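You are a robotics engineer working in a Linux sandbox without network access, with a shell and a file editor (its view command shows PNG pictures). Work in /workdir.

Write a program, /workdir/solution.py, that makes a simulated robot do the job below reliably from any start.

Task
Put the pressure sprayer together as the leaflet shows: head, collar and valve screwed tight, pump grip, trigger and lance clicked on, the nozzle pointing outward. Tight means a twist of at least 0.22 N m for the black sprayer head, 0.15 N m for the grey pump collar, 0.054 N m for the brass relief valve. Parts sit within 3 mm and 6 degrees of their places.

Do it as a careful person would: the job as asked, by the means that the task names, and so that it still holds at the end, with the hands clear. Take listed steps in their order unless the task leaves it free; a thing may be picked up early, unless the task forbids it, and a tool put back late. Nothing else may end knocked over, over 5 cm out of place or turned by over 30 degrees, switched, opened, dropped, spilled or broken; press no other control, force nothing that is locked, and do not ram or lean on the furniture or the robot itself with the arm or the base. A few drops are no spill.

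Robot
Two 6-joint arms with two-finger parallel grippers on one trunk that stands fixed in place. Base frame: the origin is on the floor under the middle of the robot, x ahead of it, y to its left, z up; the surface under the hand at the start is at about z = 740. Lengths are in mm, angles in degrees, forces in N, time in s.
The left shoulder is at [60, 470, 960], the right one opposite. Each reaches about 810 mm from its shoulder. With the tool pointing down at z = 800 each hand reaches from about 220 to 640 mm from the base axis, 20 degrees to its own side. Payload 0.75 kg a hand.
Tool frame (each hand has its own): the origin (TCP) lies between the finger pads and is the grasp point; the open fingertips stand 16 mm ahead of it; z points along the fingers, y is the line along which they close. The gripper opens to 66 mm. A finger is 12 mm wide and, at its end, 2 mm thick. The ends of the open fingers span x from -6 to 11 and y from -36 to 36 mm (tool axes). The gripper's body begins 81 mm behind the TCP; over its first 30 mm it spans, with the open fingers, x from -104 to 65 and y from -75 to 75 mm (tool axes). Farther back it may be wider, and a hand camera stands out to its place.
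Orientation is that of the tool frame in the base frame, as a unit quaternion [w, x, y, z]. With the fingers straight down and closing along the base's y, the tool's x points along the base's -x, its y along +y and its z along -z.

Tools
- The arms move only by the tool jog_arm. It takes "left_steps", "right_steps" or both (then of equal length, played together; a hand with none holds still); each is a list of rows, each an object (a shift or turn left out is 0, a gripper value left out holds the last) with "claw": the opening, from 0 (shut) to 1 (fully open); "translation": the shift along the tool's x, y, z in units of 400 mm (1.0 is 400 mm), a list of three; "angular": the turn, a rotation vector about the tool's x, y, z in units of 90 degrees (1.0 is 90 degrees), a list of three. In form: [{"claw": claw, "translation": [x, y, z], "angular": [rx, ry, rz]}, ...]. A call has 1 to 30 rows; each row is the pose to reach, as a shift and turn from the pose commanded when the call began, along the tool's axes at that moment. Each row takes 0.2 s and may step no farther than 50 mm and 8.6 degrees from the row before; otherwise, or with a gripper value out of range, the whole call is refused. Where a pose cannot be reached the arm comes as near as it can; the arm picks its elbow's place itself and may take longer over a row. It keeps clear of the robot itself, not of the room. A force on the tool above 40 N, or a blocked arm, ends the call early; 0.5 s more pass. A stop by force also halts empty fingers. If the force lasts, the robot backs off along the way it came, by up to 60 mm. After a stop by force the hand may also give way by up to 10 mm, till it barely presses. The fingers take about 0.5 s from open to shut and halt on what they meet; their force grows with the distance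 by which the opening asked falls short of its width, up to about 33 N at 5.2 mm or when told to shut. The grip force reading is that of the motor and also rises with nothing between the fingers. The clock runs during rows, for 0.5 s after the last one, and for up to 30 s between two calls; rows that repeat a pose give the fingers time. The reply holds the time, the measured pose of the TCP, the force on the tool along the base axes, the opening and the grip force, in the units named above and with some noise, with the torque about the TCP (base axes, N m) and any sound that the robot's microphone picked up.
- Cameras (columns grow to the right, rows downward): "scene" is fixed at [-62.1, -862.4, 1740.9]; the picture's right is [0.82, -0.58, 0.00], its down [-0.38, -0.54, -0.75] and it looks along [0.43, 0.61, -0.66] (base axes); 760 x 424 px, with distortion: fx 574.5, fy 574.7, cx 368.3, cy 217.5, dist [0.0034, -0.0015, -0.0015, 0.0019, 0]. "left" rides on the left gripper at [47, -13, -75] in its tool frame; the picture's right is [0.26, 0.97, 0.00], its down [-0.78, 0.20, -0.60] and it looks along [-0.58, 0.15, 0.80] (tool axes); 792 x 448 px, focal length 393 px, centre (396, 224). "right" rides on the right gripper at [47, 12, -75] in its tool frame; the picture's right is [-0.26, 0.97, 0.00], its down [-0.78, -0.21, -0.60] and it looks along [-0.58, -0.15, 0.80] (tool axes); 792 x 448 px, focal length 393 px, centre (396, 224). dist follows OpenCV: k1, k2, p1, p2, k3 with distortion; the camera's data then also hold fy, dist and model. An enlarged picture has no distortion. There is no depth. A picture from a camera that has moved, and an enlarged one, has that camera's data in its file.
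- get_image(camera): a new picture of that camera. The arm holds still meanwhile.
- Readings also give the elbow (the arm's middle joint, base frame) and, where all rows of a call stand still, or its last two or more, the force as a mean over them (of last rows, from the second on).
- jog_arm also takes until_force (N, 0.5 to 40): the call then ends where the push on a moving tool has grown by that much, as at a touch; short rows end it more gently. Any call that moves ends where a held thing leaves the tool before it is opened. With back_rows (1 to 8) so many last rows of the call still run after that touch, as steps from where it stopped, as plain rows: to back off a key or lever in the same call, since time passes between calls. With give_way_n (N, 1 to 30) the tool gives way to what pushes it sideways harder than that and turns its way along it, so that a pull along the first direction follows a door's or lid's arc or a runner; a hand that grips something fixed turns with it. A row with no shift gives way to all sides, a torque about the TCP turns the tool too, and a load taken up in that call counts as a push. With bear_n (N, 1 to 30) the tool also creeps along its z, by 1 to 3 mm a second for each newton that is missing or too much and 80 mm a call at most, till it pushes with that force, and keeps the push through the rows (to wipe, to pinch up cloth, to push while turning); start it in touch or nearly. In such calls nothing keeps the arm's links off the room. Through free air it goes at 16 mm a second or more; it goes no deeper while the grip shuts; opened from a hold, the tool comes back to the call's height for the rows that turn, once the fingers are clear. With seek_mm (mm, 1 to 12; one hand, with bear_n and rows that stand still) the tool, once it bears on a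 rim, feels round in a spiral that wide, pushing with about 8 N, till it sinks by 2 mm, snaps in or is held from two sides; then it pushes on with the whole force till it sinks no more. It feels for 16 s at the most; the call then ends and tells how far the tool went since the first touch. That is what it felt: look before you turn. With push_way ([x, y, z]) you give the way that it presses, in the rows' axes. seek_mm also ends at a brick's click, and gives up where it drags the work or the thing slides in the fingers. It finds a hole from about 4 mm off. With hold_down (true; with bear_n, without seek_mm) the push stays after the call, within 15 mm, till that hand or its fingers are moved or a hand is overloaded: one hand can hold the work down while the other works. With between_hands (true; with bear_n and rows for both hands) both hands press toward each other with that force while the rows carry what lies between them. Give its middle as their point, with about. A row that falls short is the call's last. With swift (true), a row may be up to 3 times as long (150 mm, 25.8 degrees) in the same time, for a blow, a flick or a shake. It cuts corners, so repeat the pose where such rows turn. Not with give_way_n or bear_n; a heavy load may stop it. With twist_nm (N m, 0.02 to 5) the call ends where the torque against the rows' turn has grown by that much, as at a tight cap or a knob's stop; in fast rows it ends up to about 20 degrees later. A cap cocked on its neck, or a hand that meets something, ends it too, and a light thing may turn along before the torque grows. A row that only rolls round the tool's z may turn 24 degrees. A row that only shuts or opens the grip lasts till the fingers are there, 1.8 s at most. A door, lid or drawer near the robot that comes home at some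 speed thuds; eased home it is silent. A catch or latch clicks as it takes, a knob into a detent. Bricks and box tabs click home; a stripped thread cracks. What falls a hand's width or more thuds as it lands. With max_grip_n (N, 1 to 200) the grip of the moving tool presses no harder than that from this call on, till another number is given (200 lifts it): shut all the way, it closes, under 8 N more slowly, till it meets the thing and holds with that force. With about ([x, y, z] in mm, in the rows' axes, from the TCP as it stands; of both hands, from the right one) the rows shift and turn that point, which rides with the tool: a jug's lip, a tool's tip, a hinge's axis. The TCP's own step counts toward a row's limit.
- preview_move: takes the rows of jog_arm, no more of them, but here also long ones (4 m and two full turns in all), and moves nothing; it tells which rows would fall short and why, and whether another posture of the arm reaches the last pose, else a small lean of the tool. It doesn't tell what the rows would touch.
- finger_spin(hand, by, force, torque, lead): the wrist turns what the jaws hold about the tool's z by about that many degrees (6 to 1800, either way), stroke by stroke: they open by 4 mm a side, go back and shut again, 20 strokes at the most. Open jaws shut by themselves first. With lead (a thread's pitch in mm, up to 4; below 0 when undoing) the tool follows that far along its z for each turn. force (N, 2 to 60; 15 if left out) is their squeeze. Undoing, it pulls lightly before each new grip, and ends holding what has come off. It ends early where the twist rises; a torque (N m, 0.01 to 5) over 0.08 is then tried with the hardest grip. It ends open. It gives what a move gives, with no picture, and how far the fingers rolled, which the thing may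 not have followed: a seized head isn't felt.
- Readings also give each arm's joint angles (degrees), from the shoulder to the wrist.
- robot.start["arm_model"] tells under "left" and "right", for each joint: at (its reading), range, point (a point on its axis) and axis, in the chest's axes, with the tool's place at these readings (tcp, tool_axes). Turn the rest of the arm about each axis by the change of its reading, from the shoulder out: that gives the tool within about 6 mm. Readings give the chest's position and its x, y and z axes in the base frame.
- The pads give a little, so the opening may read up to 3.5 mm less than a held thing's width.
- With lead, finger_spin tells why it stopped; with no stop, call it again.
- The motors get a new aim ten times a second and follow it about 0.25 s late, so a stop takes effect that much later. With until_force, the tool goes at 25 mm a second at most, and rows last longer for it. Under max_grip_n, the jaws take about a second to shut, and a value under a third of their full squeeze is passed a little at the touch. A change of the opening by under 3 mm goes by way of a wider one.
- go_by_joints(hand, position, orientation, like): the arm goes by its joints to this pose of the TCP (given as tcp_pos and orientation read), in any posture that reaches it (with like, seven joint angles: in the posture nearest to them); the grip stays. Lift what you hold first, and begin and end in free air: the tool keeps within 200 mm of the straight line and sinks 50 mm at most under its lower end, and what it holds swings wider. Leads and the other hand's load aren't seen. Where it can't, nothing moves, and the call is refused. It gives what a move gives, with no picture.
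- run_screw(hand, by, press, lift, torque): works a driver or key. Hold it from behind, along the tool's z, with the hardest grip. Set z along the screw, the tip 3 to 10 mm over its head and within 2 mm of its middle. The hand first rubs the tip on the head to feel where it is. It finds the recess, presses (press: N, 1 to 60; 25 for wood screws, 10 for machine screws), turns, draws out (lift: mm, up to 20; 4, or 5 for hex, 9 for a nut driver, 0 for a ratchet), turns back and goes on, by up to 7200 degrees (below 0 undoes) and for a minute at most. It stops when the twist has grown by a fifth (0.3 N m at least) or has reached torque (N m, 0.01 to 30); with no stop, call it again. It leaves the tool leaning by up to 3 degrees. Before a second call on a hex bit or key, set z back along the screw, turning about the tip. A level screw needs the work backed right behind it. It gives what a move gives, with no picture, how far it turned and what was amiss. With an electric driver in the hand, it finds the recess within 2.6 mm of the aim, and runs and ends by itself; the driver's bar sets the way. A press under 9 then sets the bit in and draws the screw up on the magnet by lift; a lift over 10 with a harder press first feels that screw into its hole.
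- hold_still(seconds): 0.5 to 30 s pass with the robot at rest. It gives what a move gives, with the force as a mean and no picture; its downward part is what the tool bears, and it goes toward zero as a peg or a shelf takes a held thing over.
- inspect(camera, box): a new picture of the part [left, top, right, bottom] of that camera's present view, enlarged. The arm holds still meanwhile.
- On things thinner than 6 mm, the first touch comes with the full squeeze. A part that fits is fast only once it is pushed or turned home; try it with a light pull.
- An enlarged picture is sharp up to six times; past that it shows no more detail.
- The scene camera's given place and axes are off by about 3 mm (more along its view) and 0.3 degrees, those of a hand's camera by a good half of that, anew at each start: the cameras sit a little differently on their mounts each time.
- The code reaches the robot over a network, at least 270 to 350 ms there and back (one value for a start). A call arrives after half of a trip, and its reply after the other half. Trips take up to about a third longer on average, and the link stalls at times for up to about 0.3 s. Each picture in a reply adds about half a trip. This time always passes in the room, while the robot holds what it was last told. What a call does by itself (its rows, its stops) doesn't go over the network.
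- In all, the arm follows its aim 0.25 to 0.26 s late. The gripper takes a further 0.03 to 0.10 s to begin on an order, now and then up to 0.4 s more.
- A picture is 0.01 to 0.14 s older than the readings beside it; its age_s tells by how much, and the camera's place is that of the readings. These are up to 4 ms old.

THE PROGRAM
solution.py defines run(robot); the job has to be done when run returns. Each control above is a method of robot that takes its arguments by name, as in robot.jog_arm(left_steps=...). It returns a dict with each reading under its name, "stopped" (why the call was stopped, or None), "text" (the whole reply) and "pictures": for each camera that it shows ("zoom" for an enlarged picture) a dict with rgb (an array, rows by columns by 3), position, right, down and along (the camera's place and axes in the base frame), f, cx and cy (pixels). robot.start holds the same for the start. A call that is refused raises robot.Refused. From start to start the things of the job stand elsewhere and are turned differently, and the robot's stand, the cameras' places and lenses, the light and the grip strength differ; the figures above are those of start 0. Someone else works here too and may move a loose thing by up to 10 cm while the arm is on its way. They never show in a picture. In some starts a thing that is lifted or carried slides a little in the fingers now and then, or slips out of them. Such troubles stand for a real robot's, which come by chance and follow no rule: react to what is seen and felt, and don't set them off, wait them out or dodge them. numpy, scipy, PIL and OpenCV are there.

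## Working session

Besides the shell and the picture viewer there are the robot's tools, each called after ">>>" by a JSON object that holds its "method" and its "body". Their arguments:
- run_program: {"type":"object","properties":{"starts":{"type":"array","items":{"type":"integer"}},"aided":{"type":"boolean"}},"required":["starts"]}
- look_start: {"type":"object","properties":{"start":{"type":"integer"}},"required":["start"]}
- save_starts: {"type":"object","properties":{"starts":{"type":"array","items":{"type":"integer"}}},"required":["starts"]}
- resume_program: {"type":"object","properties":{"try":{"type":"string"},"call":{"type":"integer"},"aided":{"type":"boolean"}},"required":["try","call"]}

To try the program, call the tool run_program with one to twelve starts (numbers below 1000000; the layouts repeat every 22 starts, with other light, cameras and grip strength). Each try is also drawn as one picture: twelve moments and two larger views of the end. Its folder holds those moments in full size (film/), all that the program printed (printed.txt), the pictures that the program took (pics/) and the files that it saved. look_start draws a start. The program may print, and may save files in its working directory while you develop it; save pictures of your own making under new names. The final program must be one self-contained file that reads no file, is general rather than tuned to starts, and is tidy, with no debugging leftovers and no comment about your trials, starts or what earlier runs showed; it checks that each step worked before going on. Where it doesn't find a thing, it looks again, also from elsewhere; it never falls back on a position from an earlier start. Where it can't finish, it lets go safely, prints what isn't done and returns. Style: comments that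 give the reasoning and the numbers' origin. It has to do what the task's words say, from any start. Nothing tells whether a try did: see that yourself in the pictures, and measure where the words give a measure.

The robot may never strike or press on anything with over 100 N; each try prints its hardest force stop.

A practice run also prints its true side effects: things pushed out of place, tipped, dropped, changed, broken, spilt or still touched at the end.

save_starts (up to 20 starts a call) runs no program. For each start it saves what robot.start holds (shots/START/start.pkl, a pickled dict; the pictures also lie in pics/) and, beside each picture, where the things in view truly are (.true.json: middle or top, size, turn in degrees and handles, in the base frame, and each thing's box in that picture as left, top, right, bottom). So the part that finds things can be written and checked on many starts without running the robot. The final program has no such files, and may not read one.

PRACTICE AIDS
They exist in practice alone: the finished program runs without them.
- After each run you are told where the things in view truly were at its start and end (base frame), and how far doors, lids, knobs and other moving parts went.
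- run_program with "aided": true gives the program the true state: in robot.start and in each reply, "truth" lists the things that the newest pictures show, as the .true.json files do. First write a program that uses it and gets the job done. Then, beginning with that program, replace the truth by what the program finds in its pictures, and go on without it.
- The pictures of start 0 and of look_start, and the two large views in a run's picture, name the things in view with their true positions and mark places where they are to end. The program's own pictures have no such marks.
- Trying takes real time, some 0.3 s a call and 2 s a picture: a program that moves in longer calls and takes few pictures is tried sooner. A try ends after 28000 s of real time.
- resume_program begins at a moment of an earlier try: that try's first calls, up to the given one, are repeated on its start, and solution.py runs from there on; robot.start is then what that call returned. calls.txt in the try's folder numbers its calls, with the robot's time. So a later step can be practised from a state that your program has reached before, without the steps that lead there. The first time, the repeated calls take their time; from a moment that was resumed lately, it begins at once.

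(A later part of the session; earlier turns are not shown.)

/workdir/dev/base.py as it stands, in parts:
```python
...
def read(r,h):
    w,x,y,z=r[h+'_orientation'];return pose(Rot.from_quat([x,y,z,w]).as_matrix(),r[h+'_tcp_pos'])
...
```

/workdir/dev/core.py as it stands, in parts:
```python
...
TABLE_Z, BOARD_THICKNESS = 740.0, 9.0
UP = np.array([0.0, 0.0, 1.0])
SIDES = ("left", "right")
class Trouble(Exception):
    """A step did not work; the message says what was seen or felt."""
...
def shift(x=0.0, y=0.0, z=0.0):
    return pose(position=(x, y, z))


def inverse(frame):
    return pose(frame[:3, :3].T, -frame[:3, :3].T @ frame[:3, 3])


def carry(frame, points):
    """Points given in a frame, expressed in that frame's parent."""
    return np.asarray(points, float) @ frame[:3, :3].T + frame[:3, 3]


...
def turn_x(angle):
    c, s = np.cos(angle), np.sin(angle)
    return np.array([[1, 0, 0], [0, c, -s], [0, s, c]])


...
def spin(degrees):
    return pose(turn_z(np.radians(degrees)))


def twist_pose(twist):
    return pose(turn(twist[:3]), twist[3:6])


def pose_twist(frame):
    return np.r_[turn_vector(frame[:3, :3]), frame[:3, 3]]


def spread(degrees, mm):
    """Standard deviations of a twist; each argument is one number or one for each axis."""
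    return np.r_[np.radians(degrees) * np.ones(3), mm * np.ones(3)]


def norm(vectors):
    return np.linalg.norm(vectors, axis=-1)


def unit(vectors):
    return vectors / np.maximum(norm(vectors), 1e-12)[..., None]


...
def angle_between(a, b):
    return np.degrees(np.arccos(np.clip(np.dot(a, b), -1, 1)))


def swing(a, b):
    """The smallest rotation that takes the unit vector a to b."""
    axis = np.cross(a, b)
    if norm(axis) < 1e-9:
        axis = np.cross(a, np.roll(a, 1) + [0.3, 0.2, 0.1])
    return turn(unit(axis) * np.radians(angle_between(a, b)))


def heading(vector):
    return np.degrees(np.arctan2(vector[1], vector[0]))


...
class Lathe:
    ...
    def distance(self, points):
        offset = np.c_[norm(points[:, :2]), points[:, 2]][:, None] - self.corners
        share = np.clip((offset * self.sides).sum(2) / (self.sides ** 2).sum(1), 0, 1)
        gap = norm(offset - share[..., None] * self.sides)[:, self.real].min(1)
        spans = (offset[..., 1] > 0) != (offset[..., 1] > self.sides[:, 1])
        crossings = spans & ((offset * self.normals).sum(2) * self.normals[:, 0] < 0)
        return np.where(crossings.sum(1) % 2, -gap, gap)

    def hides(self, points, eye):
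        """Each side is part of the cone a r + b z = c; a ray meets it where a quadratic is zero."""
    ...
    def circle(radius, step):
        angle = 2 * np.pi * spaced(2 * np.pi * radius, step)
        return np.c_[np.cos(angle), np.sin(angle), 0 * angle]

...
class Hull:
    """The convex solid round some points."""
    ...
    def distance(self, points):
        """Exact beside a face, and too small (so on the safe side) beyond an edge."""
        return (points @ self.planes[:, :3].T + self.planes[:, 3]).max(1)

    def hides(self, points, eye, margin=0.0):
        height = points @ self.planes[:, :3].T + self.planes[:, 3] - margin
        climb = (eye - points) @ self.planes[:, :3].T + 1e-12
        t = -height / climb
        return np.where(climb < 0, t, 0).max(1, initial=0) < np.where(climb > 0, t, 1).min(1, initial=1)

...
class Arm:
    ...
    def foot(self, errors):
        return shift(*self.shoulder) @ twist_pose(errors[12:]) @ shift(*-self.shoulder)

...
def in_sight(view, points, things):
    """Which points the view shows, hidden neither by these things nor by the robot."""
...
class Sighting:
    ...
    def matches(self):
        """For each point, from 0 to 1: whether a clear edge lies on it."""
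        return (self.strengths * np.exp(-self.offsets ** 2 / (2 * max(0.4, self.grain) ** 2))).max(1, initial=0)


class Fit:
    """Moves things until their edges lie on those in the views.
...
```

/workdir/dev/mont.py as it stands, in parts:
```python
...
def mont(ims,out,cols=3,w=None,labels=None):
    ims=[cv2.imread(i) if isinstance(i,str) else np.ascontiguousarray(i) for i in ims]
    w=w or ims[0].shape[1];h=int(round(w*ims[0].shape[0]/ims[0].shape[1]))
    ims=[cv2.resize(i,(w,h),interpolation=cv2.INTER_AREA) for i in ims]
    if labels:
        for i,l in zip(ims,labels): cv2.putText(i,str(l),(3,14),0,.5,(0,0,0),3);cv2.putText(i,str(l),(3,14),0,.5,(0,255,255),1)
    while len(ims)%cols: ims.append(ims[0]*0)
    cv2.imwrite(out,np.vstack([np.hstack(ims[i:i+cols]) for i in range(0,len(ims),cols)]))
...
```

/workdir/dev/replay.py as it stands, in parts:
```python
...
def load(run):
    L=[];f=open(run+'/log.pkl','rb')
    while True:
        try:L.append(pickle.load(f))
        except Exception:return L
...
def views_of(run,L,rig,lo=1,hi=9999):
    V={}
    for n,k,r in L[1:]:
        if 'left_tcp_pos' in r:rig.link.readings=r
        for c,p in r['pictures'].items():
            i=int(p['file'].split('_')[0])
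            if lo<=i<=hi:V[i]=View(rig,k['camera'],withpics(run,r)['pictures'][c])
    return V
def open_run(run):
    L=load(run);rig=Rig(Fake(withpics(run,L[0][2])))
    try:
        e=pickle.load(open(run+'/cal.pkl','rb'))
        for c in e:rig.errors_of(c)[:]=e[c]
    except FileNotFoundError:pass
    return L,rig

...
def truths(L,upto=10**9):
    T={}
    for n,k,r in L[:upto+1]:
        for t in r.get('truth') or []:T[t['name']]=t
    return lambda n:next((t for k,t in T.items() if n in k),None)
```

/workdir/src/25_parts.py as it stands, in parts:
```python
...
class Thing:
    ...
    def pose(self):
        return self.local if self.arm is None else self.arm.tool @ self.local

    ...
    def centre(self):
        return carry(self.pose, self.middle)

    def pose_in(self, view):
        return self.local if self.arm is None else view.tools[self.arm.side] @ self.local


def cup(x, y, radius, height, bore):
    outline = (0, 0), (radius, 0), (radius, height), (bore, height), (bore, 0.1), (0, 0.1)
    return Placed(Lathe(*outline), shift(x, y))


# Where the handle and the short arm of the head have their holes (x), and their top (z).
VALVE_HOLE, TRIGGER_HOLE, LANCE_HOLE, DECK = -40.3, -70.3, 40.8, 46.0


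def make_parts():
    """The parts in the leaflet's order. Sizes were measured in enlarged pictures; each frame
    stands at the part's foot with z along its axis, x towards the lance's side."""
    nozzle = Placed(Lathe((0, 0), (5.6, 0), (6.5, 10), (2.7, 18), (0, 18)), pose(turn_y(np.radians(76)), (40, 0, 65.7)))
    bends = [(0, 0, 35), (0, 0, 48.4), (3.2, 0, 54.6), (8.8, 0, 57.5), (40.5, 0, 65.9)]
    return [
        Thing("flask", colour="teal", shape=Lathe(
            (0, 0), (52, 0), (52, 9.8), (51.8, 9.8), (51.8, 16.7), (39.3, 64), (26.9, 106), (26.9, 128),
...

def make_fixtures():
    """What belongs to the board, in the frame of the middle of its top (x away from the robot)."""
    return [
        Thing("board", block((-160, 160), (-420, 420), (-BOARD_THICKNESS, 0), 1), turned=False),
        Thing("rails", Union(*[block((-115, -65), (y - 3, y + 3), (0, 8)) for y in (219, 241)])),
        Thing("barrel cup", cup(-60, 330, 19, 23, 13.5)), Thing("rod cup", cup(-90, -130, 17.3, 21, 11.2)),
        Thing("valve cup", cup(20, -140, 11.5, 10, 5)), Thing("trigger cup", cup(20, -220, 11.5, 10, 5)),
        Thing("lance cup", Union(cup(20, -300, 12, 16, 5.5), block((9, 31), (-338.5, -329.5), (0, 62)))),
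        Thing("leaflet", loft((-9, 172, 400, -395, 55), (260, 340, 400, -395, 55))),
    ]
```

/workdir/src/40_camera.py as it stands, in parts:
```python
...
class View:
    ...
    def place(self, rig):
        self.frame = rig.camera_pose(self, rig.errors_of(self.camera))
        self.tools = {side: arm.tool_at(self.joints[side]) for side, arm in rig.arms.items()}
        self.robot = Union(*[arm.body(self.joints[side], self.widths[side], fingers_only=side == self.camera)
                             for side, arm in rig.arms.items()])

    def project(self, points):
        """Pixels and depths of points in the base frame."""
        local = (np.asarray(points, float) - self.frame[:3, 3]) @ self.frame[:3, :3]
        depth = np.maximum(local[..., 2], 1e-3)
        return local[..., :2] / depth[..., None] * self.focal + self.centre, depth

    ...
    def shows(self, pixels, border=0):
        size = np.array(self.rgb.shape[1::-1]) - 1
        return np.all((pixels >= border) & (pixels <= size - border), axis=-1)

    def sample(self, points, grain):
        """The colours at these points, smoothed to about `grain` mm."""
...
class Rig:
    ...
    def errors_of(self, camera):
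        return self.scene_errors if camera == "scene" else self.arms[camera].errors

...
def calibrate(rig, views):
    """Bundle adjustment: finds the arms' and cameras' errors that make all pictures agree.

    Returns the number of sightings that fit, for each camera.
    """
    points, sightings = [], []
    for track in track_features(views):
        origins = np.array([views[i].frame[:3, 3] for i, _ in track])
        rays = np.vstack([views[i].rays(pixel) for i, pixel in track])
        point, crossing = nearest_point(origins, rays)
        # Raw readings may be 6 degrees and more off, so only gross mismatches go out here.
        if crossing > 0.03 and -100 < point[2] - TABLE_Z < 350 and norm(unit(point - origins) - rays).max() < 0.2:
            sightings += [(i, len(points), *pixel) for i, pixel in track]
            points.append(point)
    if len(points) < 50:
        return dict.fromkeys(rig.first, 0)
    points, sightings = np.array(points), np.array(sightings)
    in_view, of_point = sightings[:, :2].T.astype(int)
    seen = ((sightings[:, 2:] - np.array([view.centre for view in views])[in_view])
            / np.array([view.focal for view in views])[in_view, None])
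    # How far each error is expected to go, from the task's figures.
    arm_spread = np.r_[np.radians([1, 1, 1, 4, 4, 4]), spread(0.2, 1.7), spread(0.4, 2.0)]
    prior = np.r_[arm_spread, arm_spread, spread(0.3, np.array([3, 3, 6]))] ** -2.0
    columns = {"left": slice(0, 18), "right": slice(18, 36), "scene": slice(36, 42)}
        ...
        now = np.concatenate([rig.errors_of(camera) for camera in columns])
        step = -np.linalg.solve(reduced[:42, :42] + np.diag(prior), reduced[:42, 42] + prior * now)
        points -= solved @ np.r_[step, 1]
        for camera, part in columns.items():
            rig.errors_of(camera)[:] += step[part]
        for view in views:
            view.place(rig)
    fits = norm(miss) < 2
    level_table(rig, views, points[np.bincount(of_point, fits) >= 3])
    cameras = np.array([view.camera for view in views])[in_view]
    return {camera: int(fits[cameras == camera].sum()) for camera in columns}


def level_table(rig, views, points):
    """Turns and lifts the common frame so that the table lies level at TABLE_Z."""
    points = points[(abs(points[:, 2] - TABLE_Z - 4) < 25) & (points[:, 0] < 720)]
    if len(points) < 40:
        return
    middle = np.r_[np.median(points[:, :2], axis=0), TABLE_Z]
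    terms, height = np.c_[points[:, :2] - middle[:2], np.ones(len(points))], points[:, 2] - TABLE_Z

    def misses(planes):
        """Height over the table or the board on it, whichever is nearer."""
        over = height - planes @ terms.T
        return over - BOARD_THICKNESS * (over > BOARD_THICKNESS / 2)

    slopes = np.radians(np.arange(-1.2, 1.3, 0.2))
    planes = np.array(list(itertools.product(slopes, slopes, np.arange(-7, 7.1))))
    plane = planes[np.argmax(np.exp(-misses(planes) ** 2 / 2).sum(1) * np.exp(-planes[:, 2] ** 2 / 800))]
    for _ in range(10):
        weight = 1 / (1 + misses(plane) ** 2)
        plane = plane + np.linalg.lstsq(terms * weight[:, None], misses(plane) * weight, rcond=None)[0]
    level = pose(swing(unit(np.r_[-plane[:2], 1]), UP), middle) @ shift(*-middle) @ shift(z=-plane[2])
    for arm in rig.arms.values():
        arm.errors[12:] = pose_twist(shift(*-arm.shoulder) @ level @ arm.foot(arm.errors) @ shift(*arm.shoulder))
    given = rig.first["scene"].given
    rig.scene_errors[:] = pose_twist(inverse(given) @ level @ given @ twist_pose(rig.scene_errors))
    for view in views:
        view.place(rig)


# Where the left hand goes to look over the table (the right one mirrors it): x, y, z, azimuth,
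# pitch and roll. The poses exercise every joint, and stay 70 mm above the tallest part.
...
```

View /workdir/v/a.png

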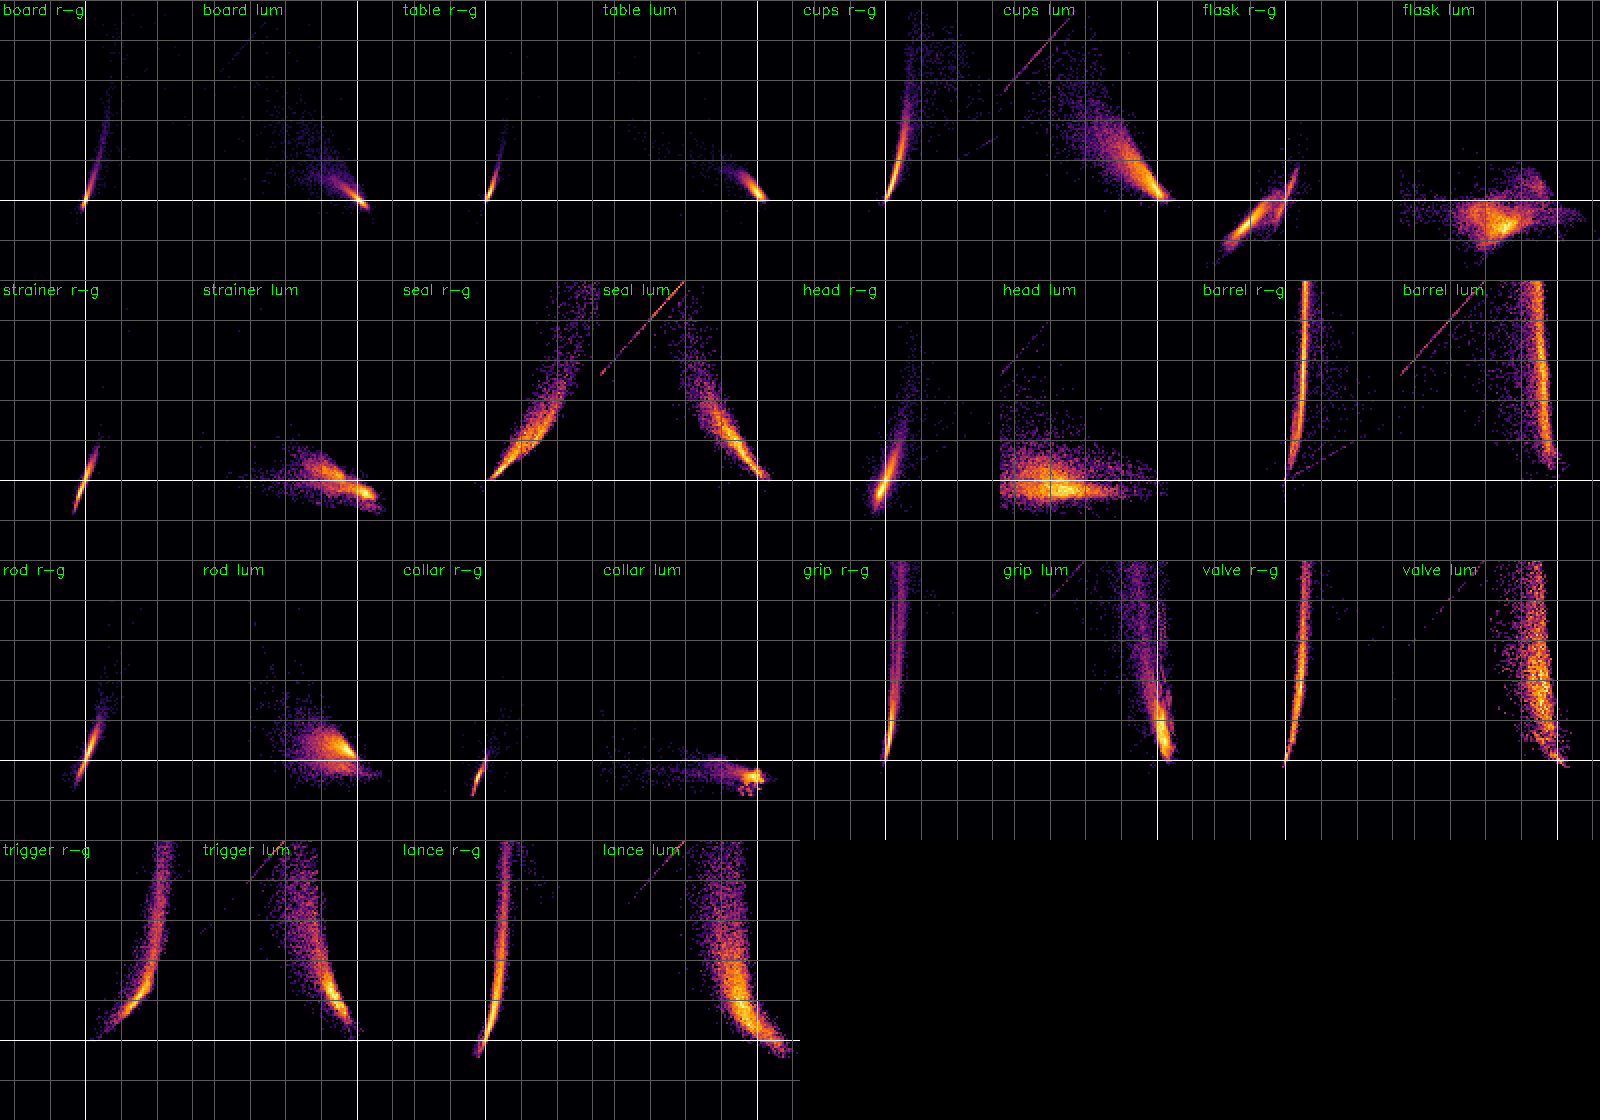

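```bash
cd /workdir && cat > src/55_finding.py <<'E'
# --------------------------------------------------------------------------------------
# Finding things: the views vote by colour on a grid over the table, and edges decide
# --------------------------------------------------------------------------------------

CELL = 4.0
GRID_CORNER, GRID_CELLS = np.array([200.0, -640.0]), (160, 320)     # all that the hands can reach


def step_up(values, middle, width):
    return np.clip((values - middle) / width + 0.5, 0, 1)


class Tints:
    """A view's colours as logarithms against the bare board, which takes out light and colour cast.

    `free` is 1 where the robot doesn't hide the table, and 0 throughout if too little board shows.
    """

    def __init__(self, view):
        self.view, size = view, view.rgb.shape[1::-1]
        spots = np.array(list(itertools.product(range(450, 700, 15), range(-330, 331, 15), [TABLE_Z])), float)
        spots = spots[in_sight(view, spots, [])]
        self.board = np.full(3, 255, np.float32)
        self.free = np.zeros(size[::-1], np.uint8)
        if len(spots) > 25:
            self.board = np.median(view.sample(spots[:, None], 1.0)[:, 0], axis=0) + 1
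            pixels = np.stack(np.meshgrid(*[np.arange(4, length, 8) for length in size]), -1)
            rays, eye = view.rays(pixels.reshape(-1, 2)), view.frame[:3, 3]
            ends = eye + rays * ((eye[2] - TABLE_Z) / np.maximum(-rays[:, 2:], 0.1))
            hidden = view.robot.hides(ends, eye, margin=2.0).reshape(pixels.shape[:2]).astype(np.uint8)
            self.free = 1 - cv2.resize(cv2.dilate(hidden, np.ones((3, 3))), size, interpolation=cv2.INTER_NEAREST)

    def likeness(self, colour):
        """From 0 to 1. Wood gets yellower and a little redder as it gets darker; parts lie off that line."""
        red, green, blue = cv2.split(cv2.log(self.view.rgb / self.board + np.float32(0.03)))
        light = (red + green) / 2
        redness, yellowness = red - green, light - blue
        beyond_wood = redness - np.minimum(0.4 * yellowness, 0.4)
        teal = step_up(-beyond_wood, 0.13, 0.1)
        if colour == "teal":
            return teal * (yellowness < 0.3)
        if colour == "red":
            return step_up(beyond_wood, 0.2, 0.16) * (light > -1.8)
        if colour == "yellow":
            return step_up(yellowness + 1.25 * light - np.clip(redness, 0, 0.2), 0.14, 0.2) * (beyond_wood < 0.05)
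        if colour == "black":
            return step_up(-light - 0.9 * np.maximum(yellowness, 0), 0.6, 0.4) * (1 - teal)
        if colour == "pale":
            return step_up(-yellowness - 0.55 * light, 0.09, 0.08) * (1 - teal) * (beyond_wood < 0.1)
        return step_up(-yellowness, -0.08, 0.16)        # the board, against the table


def vote(tints, colour, heights, known=()):
    """For each cell (x, y, height), the share of the views that show the colour there."""
    sums = np.zeros((len(heights), *GRID_CELLS, 2), np.float32)
    for tint in tints:
        view, free = tint.view, tint.free.copy()
        for thing in known:
            pixels, depth = view.project(carry(thing.pose_in(view), thing.skin))
            if (depth > 20).any():
                outline = cv2.convexHull(pixels[depth > 20].astype(np.int32))
                cv2.polylines(cv2.fillConvexPoly(free, outline, 0), [outline], True, 0, 5)
        layers = cv2.blur(np.dstack([tint.likeness(colour) * free, free]).astype(np.float32), (3, 3))
        lens = np.array([[view.focal, 0, view.centre[0]], [0, view.focal, view.centre[1]], [0, 0, 1]])
        for total, height in zip(sums, heights):
            cells = np.array([[0, CELL, GRID_CORNER[0]], [CELL, 0, GRID_CORNER[1]], [0, 0, height], [0, 0, 1]])
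            warp = lens @ inverse(view.frame)[:3] @ cells
            ahead = np.add.outer(warp[2, 1] * np.arange(GRID_CELLS[0]), warp[2, 0] * np.arange(GRID_CELLS[1])) > 20 - warp[2, 2]
            seen = cv2.warpPerspective(layers, warp, GRID_CELLS[::-1], flags=cv2.INTER_LINEAR | cv2.WARP_INVERSE_MAP)
            cv2.add(total, seen, total, ahead.view(np.uint8))
    return np.moveaxis(sums[..., 0] / (sums[..., 1] + 0.7), 0, -1)


def best_views(views, thing, things, count):
    """The views that show the thing largest and most whole, from differing sides."""
    points = carry(thing.pose, thing.skin[::len(thing.skin) // 12])
    others = [other for other in things if other is not thing]
    ways = np.array([view.frame[:3, 3] - thing.centre for view in views])
    worth = np.array([in_sight(view, points, others).mean() ** 2 * view.focal for view in views]) / norm(ways)
    chosen = []
    while len(chosen) < count and worth.max() > 0:
        chosen.append(views[worth.argmax()])
        way, worth[worth.argmax()] = ways[worth.argmax()], 0
        worth *= np.clip(0.3 + norm(unit(ways) - unit(way)), 0, 1)
    return chosen


class World:
    """The parts and the board, and where they are."""

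    def __init__(self):
        self.parts = {part.name: part for part in make_parts()}
        self.fixtures = {fixture.name: fixture for fixture in make_fixtures()}
        self.board = self.fixtures["board"]

    @property
    def things(self):
        return [thing for thing in [*self.parts.values(), *self.fixtures.values()] if thing.local is not None]

    def off_board(self, points):
        """How far the points lie outside the board's outline."""
        return (abs(carry(inverse(self.board.local), points)[..., :2]) - self.board.skin[:, :2].max(0)).max(-1)

    def ground(self, points):
        return TABLE_Z + BOARD_THICKNESS * (self.off_board(points) < 0)

    def find_board(self, tints):
        """Slides the board's outline over the votes: pale wood inside it, the table's outside."""
        top = TABLE_Z + BOARD_THICKNESS
        votes, best = vote(tints, "board", [top])[..., 0], -np.inf
        cells = np.stack(np.meshgrid(np.arange(-70, 71) * CELL, np.arange(-125, 126) * CELL, 0, indexing="ij"), -1)
        for yaw in np.arange(-12, 12.1, 1.0):
            self.board.local = spin(yaw)
            outside = self.off_board(cells[:, :, 0])
            inner, outer = (-20 < outside) & (outside < -2), (2 < outside) & (outside < 20)
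            contrast = cv2.filter2D(votes, -1, inner / inner.sum() - outer / outer.sum(), borderType=cv2.BORDER_REPLICATE)
            if contrast.max() > best:
                cell = np.array(np.unravel_index(contrast.argmax(), contrast.shape))
                best, guess = contrast.max(), shift(*(GRID_CORNER + cell * CELL), top) @ spin(yaw)
        self.board.local = guess
        views = [tint.view for tint in tints]
        if Fit(views, {self.board: spread(0.4, 4.0)}, []).quality[self.board] < 0.35:
            raise Trouble("the kit's board is not to be seen")

    def guesses(self, part, tints):
        """The likeliest ways for the part to stand or lie where its colour shows."""
        known = [thing for thing in self.things if thing is not part and thing.radius < 150]
        heights = np.arange(TABLE_Z + 2, TABLE_Z + 2 * part.radius + 20, CELL)
        votes = vote(tints, part.colour, heights, known)
        heat = cv2.GaussianBlur((votes ** 3).sum(2), (0, 0), part.radius / CELL / 4)
        inside, around = part.probes()
        reach = np.linspace(-1, 1, 11) * (part.radius / 3 + 6)
        found = []
        for _ in range(3):
            cell = np.array(np.unravel_index(heat.argmax(), heat.shape))
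            cv2.circle(heat, cell[::-1].tolist(), int(part.radius / CELL / 2 + 4), 0, -1)
            spots = np.array(list(itertools.product(reach, reach, [0]))) + np.r_[GRID_CORNER + cell * CELL, 0]
            spots[:, 2] = self.ground(spots)
            for rest in part.rests():
                means = []
                for probes in (inside, around):
                    index = ((spots[:, None] + carry(rest, probes) - np.r_[GRID_CORNER, heights[0]]) / CELL).round()
                    means.append(votes.take(np.ravel_multi_index(index.astype(int).T, votes.shape, "clip")).mean(0))
                merit = means[0] - 0.7 * means[1]
                found.append((merit.max() * (1.25 if rest[2, 2] > 0.99 else 1), shift(*spots[merit.argmax()]) @ rest))
        found.sort(key=lambda guess: -guess[0])
        return [frame for merit, frame in found[:12] if merit > max(0.6 * found[0][0], 0.03)]

    def try_pose(self, part, frame, views, doubt=3.0):
        """Fits the part from this guess, and returns how well it matches."""
        part.local, part.arm = frame, None
        views = best_views(views, part, self.things, 5)
        if not views:
            return 0.0
        # A part stands square unless it lies on its side or on the board's edge.
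        outside = self.off_board(carry(frame, part.skin))
        lean = 0.5 if abs(frame[2, 2]) > 0.999 and (outside.max() < -4 or outside.min() > 4) else 9.0
        doubts = {part: spread([lean, lean, 0 if part.turned else 6], np.array([doubt, doubt, 2.5]))}
        return Fit(views, doubts, self.things).quality[part]

    def find(self, part, tints):
        """Looks for the part in these views. Returns how well it matches where it was put."""
        views, best = [tint.view for tint in tints], (0.0, None)
        if part.name in HOLDERS:
            best = self.try_pose(part, self.board.local @ HOLDERS[part.name], views, 1.5), part.local
        if best[0] < FOUND:
            for rank, guess in enumerate(self.guesses(part, tints)):
                quality = self.try_pose(part, guess, views) - 0.004 * rank
                if quality > best[0]:
                    best = quality, part.local
                if rank == 0 and quality > FOUND + 0.1 and part.local[2, 2] > 0.99 and part.turned:
                    break
        part.local = best[1] if best[0] > FOUND else None
        return best[0]


FOUND = 0.33


E
python3 - <<'E'
s=open('/workdir/src/25_parts.py').read()
s=s.replace('''view.tools[self.arm.side] @ self.local

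''','''view.tools[self.arm.side] @ self.local

    def probes(self):
        """Some points in the thing, and some in the air close round it."""
        points = np.random.default_rng(0).uniform(self.skin.min(0) - 10, self.skin.max(0) + 10, (4000, 3))
        around = Hull(self.skin).distance(points)
        return points[self.shape.distance(points) < 0][:150], points[(around > 3) & (around < 10)][:150]

    def rests(self):
        """The poses in which the thing can rest on z = 0, with its middle over the origin."""
        tilts = np.radians(np.arange(-180, 180, 2))
        heights = np.array([((self.skin.mean(0) - self.skin) @ turn_x(tilt)[2]).max() for tilt in tilts])
        for tilt in tilts[heights <= np.min([np.roll(heights, by) for by in range(-3, 4)], axis=0)]:
            if tilt <= 0 or not self.turned:
                for yaw in [0] if self.turned and abs(np.sin(tilt)) < 0.1 else range(0, 360, 15):
                    frame = spin(yaw) @ pose(turn_x(tilt)) @ shift(*-self.middle)
                    yield shift(z=-carry(frame, self.skin)[:, 2].min()) @ frame

''',1)
s=s.replace('''def make_fixtures''','''# The three parts that come in holders of the board, in its frame.
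HOLDERS = {"seal": shift(-90, 230, 8), "rod": shift(-90, -130, 0), "lance": shift(20, -300, 2) @ spin(-90)}


def make_fixtures''')
open('/workdir/src/25_parts.py','w').write(s)
s=open('/workdir/src/40_camera.py').read()
a=s.index('def level_table');b=s.index('# Where the left hand goes')
s=s[:a]+'''def level(rig, views, top):
    """Turns and lifts the common frame so that the board's top lies level at its known height."""
    change = pose(swing(top[:3, 2], UP), np.r_[top[:2, 3], TABLE_Z + BOARD_THICKNESS]) @ shift(*-top[:3, 3])
    for arm in rig.arms.values():
        arm.errors[12:] = pose_twist(shift(*-arm.shoulder) @ change @ arm.foot(arm.errors) @ shift(*arm.shoulder))
    given = rig.first["scene"].given
    rig.scene_errors[:] = pose_twist(inverse(given) @ change @ given @ twist_pose(rig.scene_errors))
    for view in views:
        view.place(rig)
    return change @ top


'''+s[b:]
s=s.replace('''    level_table(rig, views, points[np.bincount(of_point, fits) >= 3])
''','')
open('/workdir/src/40_camera.py','w').write(s)
E
./build; cat > dev/t_find.py <<'E'
from replay import *
import time
for p in make_parts():print(p.name,sorted({int(round(np.degrees(np.arctan2(r[2,1],r[2,2])))) for r in p.rests()}),end='; ')
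print()
for run in sys.argv[1:]:
    L,rig=open_run(run);V=list(views_of(run,L,rig,1,26).values());T=truths(L,52);t0=time.time()
    W=World();tints=[Tints(v) for v in V];W.find_board(tints);B=level(rig,V,W.board.local);print(run[-7:],W.board.local[:3,3],'tilt %.2f yaw %.1f'%(angle_between(W.board.local[:3,2],UP),heading(B[:3,0])),'%.1fs'%(time.time()-t0))
    for f in W.fixtures.values():f.local=B
    o=[];E=[]
    for n in 'flask head seal rod lance barrel strainer grip collar trigger valve'.split():
        p=W.parts[n];q=W.find(p,tints);t=T(n);E.append(p.centre-t['centre'] if p.local is not None else [99,99,99]);o.append((n,q,angle_between(p.pose[:3,2],UP)-t['tilt'] if p.local is not None else 0))
    m=np.median(E,0)*[1,1,0]
    print('  ',' '.join('%s %.2f z%+.0f%s'%(n[:4],q,e[2],'' if norm(e-m)<4.5 and abs(a)<2.5 else ' !!%.0f/%.0f'%(norm(e-m),a)) for (n,q,a),e in zip(o,E)),'%.0fs'%(time.time()-t0))
E
export OMP_NUM_THREADS=1 OPENBLAS_NUM_THREADS=1; time ./py dev/t_find.py runs/013*
```

```text
flask [-180, -102, 0]; strainer [-180, -88, 0]; seal [-180, -90, 0]; head [-180, -90, 0, 90]; barrel [-180, -88, 0]; rod [-92, 0]; collar [-180, -90, 0]; grip [-180, -90, -58, 0]; valve [-180, -90, 0]; trigger [-180, -136, -90, -52, 0]; lance [-90, 0, 90]; 
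start22 [567.43   6.66 749.88] tilt 0.60 yaw 0.7 1.5s
   flas 0.62 z-2 head 0.70 z-2 seal 0.69 z-2 rod 0.62 z-2 lanc 0.48 z-2 barr 0.55 z-0 stra 0.19 z+99 !!167/0 grip 0.54 z-2 coll 0.24 z+99 !!167/0 trig 0.72 z-2 !!2/5 valv 0.52 z+0 19s
start23 [561.47  40.96 751.48] tilt 0.12 yaw 0.2 1.5s
   flas 0.66 z-2 head 0.70 z-1 seal 0.70 z-2 rod 0.67 z-2 lanc 0.51 z-2 barr 0.60 z-1 stra 0.22 z+99 !!171/0 grip 0.59 z-3 coll 0.24 z+99 !!171/0 trig 0.66 z+0 valv 0.53 z+0 17s
start24 [563.61 -64.73 751.22] tilt 0.07 yaw -0.3 1.5s
   flas 0.60 z-2 head 0.58 z-1 seal 0.65 z-2 rod 0.60 z-3 lanc 0.48 z-2 barr 0.56 z+0 stra 0.17 z+99 !!172/0 grip 0.52 z-3 coll 0.17 z+99 !!172/0 trig 0.66 z-1 valv 0.46 z-0 19s
start25 [561.46 -67.13 750.71] tilt 1.27 yaw -0.4 1.4s
   flas 0.61 z-3 head 0.65 z-3 seal 0.64 z-4 rod 0.62 z+7 !!7/1 lanc 0.45 z-4 !!6/0 barr 0.56 z-3 stra 0.18 z+99 !!175/0 grip 0.47 z-5 !!5/0 coll 0.09 z+99 !!175/0 trig 0.71 z-2 valv 0.48 z+1 19s
start26 [566.29  40.31 750.75] tilt 0.24 yaw 0.1 1.5s
   flas 0.61 z-2 head 0.63 z-1 seal 0.68 z-1 rod 0.57 z-3 lanc 0.42 z-2 barr 0.61 z-1 stra 0.14 z+99 !!169/0 grip 0.53 z-2 coll 0.16 z+99 !!169/0 trig 0.59 z-2 valv 0.39 z-0 20s
start27 [620.    -8.93 755.08] tilt 0.47 yaw -0.0 1.5s
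   flas 0.62 z-3 head 0.66 z-2 seal 0.69 z-3 rod 0.59 z-4 lanc 0.50 z-4 barr 0.61 z-2 stra 0.18 z+99 !!166/0 grip 0.58 z-7 !!7/0 coll 0.25 z+99 !!166/0 trig 0.64 z-1 valv 0.50 z-3 !!3/4 19s
start28 [561.04  42.56 749.74] tilt 0.56 yaw 0.1 1.6s
   flas 0.59 z-0 head 0.67 z-3 seal 0.66 z-1 rod 0.55 z-2 lanc 0.40 z-2 barr 0.55 z-1 stra 0.28 z+99 !!171/0 grip 0.51 z-1 coll 0.29 z+99 !!171/0 trig 0.56 z-2 valv 0.42 z-0 24s
start29 [544.6   29.41 749.47] tilt 0.53 yaw 1.1 1.6s
   flas 0.63 z-4 head 0.62 z-1 seal 0.70 z-1 rod 0.61 z-2 lanc 0.40 z-1 barr 0.60 z-2 stra 0.16 z+99 !!176/0 grip 0.51 z-0 coll 0.20 z+99 !!176/0 trig 0.61 z-0 valv 0.43 z+1 22s
start30 [556.83  -5.43 748.54] tilt 0.71 yaw -0.5 1.8s
   flas 0.60 z-3 head 0.65 z-0 seal 0.74 z-3 rod 0.60 z-3 lanc 0.45 z-3 barr 0.61 z+0 stra 0.21 z+99 !!171/0 grip 0.51 z-2 coll 0.20 z+99 !!171/0 trig 0.59 z-2 valv 0.46 z-1 24s
start31 [557.74 -59.3  749.67] tilt 0.14 yaw 0.2 1.6s
   flas 0.59 z-2 head 0.62 z-1 seal 0.68 z-1 rod 0.58 z-2 lanc 0.45 z-2 barr 0.58 z-1 stra 0.21 z+99 !!172/0 grip 0.54 z-1 !!1/3 coll 0.22 z+99 !!172/0 trig 0.53 z+0 valv 0.40 z+2 29s
start32 [560.41  40.92 750.63] tilt 0.30 yaw 0.2 1.8s
   flas 0.66 z-3 head 0.62 z-4 seal 0.60 z-3 rod 0.55 z-3 lanc 0.48 z-3 barr 0.57 z-2 stra 0.19 z+99 !!171/0 grip 0.51 z-1 coll 0.26 z+99 !!171/0 trig 0.62 z-2 valv 0.49 z-0 24s
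real	4m0.368s
user	3m59.111s
sys	0m1.296s
```

```bash
cd /workdir && python3 - <<'E'
s=open('/workdir/src/40_camera.py').read()
a=s.index('def level');b=s.index('# Where the left hand goes')
s=s[:a]+'''def level(rig, views, points, heights):
    """Turns and lifts the common frame so that most of these points come to their known heights."""
    middle, over = np.median(points, axis=0), points[:, 2] - heights
    terms, plane = np.c_[points[:, :2] - middle[:2], np.ones(len(points))], np.r_[0, 0, np.median(over)]
    for tolerance in np.geomspace(8, 0.7, 20):
        weight = 1 / (1 + ((over - terms @ plane) / tolerance) ** 2)
        plane = np.linalg.lstsq(terms * weight[:, None], over * weight, rcond=None)[0]
    change = pose(swing(unit(np.r_[-plane[:2], 1]), UP), middle) @ shift(*-middle) @ shift(z=-plane[2])
    for arm in rig.arms.values():
        arm.errors[12:] = pose_twist(shift(*-arm.shoulder) @ change @ arm.foot(arm.errors) @ shift(*arm.shoulder))
    given = rig.first["scene"].given
    rig.scene_errors[:] = pose_twist(inverse(given) @ change @ given @ twist_pose(rig.scene_errors))
    for view in views:
        view.place(rig)


'''+s[b:]
s=s.replace('''    Returns the number of sightings that fit, for each camera.''','''    Returns the number of sightings that fit, for each camera, and the spots that were seen.''')
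s=s.replace("return dict.fromkeys(rig.first, 0)","return dict.fromkeys(rig.first, 0), np.zeros((0, 3))")
s=s.replace("    return {camera: int(fits[cameras == camera].sum()) for camera in columns}","    return {camera: fits[cameras == camera].sum() for camera in columns}, points[np.bincount(of_point, fits) >= 2]")
open('/workdir/src/40_camera.py','w').write(s)
s=open('/workdir/src/55_finding.py').read()
s=s.replace('''        self.board.local = guess
        views = [tint.view for tint in tints]
        if Fit(views, {self.board: spread(0.4, 4.0)}, []).quality[self.board] < 0.35:
            raise Trouble("the kit's board is not to be seen")
''','''        self.board.local = guess

    def fit_board(self, views):
        if Fit(views, {self.board: spread([0, 0, 0.5], np.array([4, 4, 0]))}, []).quality[self.board] < 0.3:
            raise Trouble("the kit's board is not to be seen")
        for fixture in self.fixtures.values():
            fixture.local = self.board.local

    def on_table(self, points):
        """The table reaches 350 mm from the board's middle towards the robot, and 590 to each side."""
        x, y, _ = np.moveaxis(carry(inverse(self.board.local), points), -1, 0)
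        return (x > -340) & (abs(y) < 570) & (x < np.where((y > 80) & (y < 450), 250, 168))
''')
s=s.replace('''        votes = vote(tints, part.colour, heights, known)
''','''        cells = np.stack(np.meshgrid(*map(np.arange, GRID_CELLS), 0, indexing="ij"), -1) * CELL + np.r_[GRID_CORNER, 0]
        votes = vote(tints, part.colour, heights, known) * self.on_table(cells)
''')
open('/workdir/src/55_finding.py','w').write(s)
s=open('/workdir/src/25_parts.py').read()
s=s.replace("(-BOARD_THICKNESS, 0), 1)","(-BOARD_THICKNESS, 0))")
open('/workdir/src/25_parts.py','w').write(s)
s=open('/workdir/dev/t_find.py').read()
a=s.index('for p in make');b=s.index('for run in')
s=s[:a]+s[b:]
a=s.index('    W=World()');b=s.index('    o=[]')
s=s[:a]+'''    try:e,pts=pickle.load(open(run+'/cal2.pkl','rb'))
    except FileNotFoundError:
        for c in rig.first:rig.errors_of(c)[:]=0
        for v in V:v.place(rig)
        n,pts=calibrate(rig,V);e={c:rig.errors_of(c).copy() for c in rig.first};pickle.dump((e,pts),open(run+'/cal2.pkl','wb'))
    for c in e:rig.errors_of(c)[:]=e[c]
    for v in V:v.place(rig)
    W=World();tints=[Tints(v) for v in V];W.find_board(tints);pts=pts[W.on_table(pts)];level(rig,V,pts,W.ground(pts));W.fit_board(V);print(run[-7:],len(pts),W.board.local[:3,3],'yaw %.1f'%heading(W.board.local[:3,0]),'%.1fs'%(time.time()-t0),[rig.errors_of(c)[9:12].round(1) for c in SIDES])
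'''+s[b:]
open('/workdir/dev/t_find.py','w').write(s)
E
sed -i 's/^PYTHONPATH=/OMP_NUM_THREADS=1 OPENBLAS_NUM_THREADS=1 PYTHONPATH=/' py
./build; (./py dev/t_find.py runs/013_start2[2-7] > /tmp/a.txt 2>&1 &  ./py dev/t_find.py runs/013_start2[89] runs/013_start3* > /tmp/b.txt 2>&1; wait); cat /tmp/a.txt /tmp/b.txt
```

```text
start22 654 [566.01   6.45 749.  ] yaw 0.7 11.9s [array([-0.2,  1. ,  0.9]), array([-0.8,  2.7, -2.6])]
   flas 0.62 z-0 head 0.70 z-1 seal 0.69 z+0 rod 0.61 z-1 lanc 0.48 z-1 barr 0.55 z-1 stra 0.12 z+99 !!167/0 grip 0.54 z-1 coll 0.52 z-1 trig 0.72 z+0 valv 0.52 z+2 34s
start23 706 [560.42  40.77 749.  ] yaw 0.2 11.6s [array([0.7, 0.5, 1.9]), array([1.4, 1.4, 1.3])]
   flas 0.66 z-0 head 0.69 z-0 seal 0.70 z+0 rod 0.65 z-0 lanc 0.51 z-1 barr 0.60 z-0 stra 0.10 z+99 !!171/0 grip 0.59 z+0 coll 0.62 z-1 trig 0.67 z+1 valv 0.54 z+2 33s
start24 312 [562.97 -64.3  749.  ] yaw -0.4 10.9s [array([-0.2, -0.3, -0.8]), array([ 0.4, -1.7, -2.9])]
   flas 0.62 z-2 head 0.58 z+1 seal 0.64 z+1 rod 0.58 z-0 lanc 0.47 z-0 barr 0.56 z+1 stra 0.12 z+99 !!173/0 grip 0.51 z-1 coll 0.64 z-0 trig 0.66 z+1 valv 0.46 z+2 32s
start25 293 [560.38 -67.58 749.  ] yaw -0.4 10.0s [array([ 1.4, -0.5,  0.8]), array([-0.5,  0.8, -1.4])]
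   flas 0.61 z-1 head 0.65 z-2 seal 0.65 z-1 rod 0.61 z-1 lanc 0.46 z-2 barr 0.55 z-2 stra 0.10 z+99 !!175/0 grip 0.47 z-1 coll 0.53 z-1 trig 0.70 z+0 valv 0.48 z+1 32s
start26 612 [565.33  40.21 749.  ] yaw 0.1 12.0s [array([ 0.5,  0.9, -1.4]), array([ 0.2, -1.2,  5.2])]
   flas 0.62 z-1 head 0.64 z-0 seal 0.67 z+1 rod 0.56 z-1 lanc 0.42 z-1 barr 0.61 z+0 stra 0.54 z+1 grip 0.53 z-2 coll 0.58 z-0 trig 0.58 z-0 valv 0.38 z+2 34s
start27 330 [618.61  -9.01 749.  ] yaw 0.1 9.1s [array([-0.4, -0.3, -0. ]), array([ 0.4, -0.6,  2.7])]
   flas 0.62 z-0 head 0.66 z-1 seal 0.69 z-1 rod 0.57 z-1 lanc 0.46 z-1 barr 0.58 z-1 stra 0.53 z-1 grip 0.58 z-0 coll 0.67 z-1 trig 0.64 z+0 valv 0.50 z+1 !!1/3 27s
start28 532 [559.93  42.54 749.  ] yaw 0.1 11.6s [array([-1. , -0.3,  1.4]), array([ 1.4, -2.4, -2.2])]
   flas 0.57 z+1 head 0.66 z-0 seal 0.66 z+1 rod 0.54 z-0 lanc 0.40 z-1 barr 0.54 z-0 stra 0.49 z+1 grip 0.51 z-1 coll 0.57 z-0 trig 0.56 z+1 valv 0.42 z+1 34s
start29 438 [542.76  29.23 749.  ] yaw 1.1 9.5s [array([0.5, 1.2, 1.4]), array([-0.8, -1. , -1.6])]
   flas 0.61 z-1 head 0.62 z-2 seal 0.68 z-1 rod 0.60 z-1 lanc 0.41 z-2 barr 0.60 z-3 stra 0.10 z+99 !!176/0 grip 0.51 z-2 coll 0.52 z-1 trig 0.63 z-1 valv 0.44 z+0 29s
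start30 228 [555.38  -4.82 749.  ] yaw -0.6 10.1s [array([ 1.1, -1.5, -0. ]), array([ 0. ,  1.4, -1.5])]
   flas 0.60 z-1 head 0.65 z-1 seal 0.73 z+1 rod 0.59 z-1 lanc 0.46 z-4 !!5/0 barr 0.60 z-1 stra 0.22 z+99 !!170/0 grip 0.51 z-2 coll 0.54 z-3 trig 0.60 z-2 valv 0.47 z+1 31s
start31 386 [557.14 -59.08 749.  ] yaw 0.2 11.3s [array([-1.2, -0.6, -1.1]), array([ 1.2, -0.7,  1.5])]
   flas 0.59 z-1 head 0.62 z+0 seal 0.68 z+1 rod 0.57 z-1 lanc 0.45 z-1 barr 0.58 z+0 stra 0.08 z+99 !!172/0 grip 0.53 z-0 coll 0.55 z-1 trig 0.53 z+1 valv 0.40 z+3 39s
start32 486 [559.52  40.75 749.  ] yaw 0.2 11.4s [array([ 1.5, -2.5, -1.4]), array([ 0.9, -1.6,  0.1])]
   flas 0.66 z-0 head 0.62 z-1 seal 0.59 z-1 rod 0.54 z-1 lanc 0.48 z-1 barr 0.57 z-0 stra 0.51 z+1 grip 0.50 z-1 coll 0.67 z-1 trig 0.61 z-0 valv 0.50 z+2 31s
```

```bash
cd /workdir && cat >> dev/replay.py <<'E'
def surveyed(run):
    L,rig=open_run(run);V=list(views_of(run,L,rig,1,26).values());T=truths(L,52)
    e,pts=pickle.load(open(run+'/cal2.pkl','rb'))
    for c in e:rig.errors_of(c)[:]=e[c]
    for v in V:v.place(rig)
    W=World();tints=[Tints(v) for v in V];W.find_board(tints);pts=pts[W.on_table(pts)];level(rig,V,pts,W.ground(pts));W.fit_board(V)
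    return L,rig,V,T,W,tints
def crop(view,c,rad,size,img=None):
    u,d=view.project(c);s=size/2/(rad*view.focal/d);sg=-1 if view.frame[2,1]>0 else 1
    return cv2.warpAffine(np.ascontiguousarray(view.rgb[:,:,::-1] if img is None else img),np.array([[sg*s,0,size/2-sg*s*u[0]],[0,sg*s,size/2-sg*s*u[1]]]),(size,size))
E
cat > /tmp/m.py <<'E'
from replay import *
ims=[]
for r in (22,23,31):
    L,rig,V,T,W,tints=surveyed('runs/013_start%d'%r);p=W.parts['strainer'];c=np.array(T('strainer')['centre']);p.local=shift(*(c-p.middle))
    for v in (best_views(V,p,[],5)*2)[:5]:
        t=tints[V.index(v)];ims+=[crop(v,c,70,160),crop(v,c,70,160,(np.dstack([t.likeness('pale')]*2+[1-t.free])*255).astype(np.uint8))]
    p.local=None;print(c,[(carry(g,p.middle).round(),round(g[2,2],1)) for g in W.guesses(p,tints)][:4])
mont(ims,'v/a.png',10)
E
./py /tmp/m.py
```

```text
[ 355. -130.  759.] [(array([503., 415., 797.]), np.float64(1.0)), (array([521., 425., 769.]), np.float64(0.0)), (array([517., 420., 769.]), np.float64(0.0)), (array([521., 425., 769.]), np.float64(0.0))]
[512. 429. 797.] [(array([712.,  -3., 797.]), np.float64(1.0)), (array([712.,  13., 797.]), np.float64(1.0)), (array([713., -60., 797.]), np.float64(1.0)), (array([712.,  41., 797.]), np.float64(-1.0))]
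[ 531. -166.  797.] [(array([543., 311., 797.]), np.float64(1.0)), (array([539., 309., 797.]), np.float64(1.0)), (array([516., 314., 769.]), np.float64(0.0)), (array([570., 320., 769.]), np.float64(0.0))]
```

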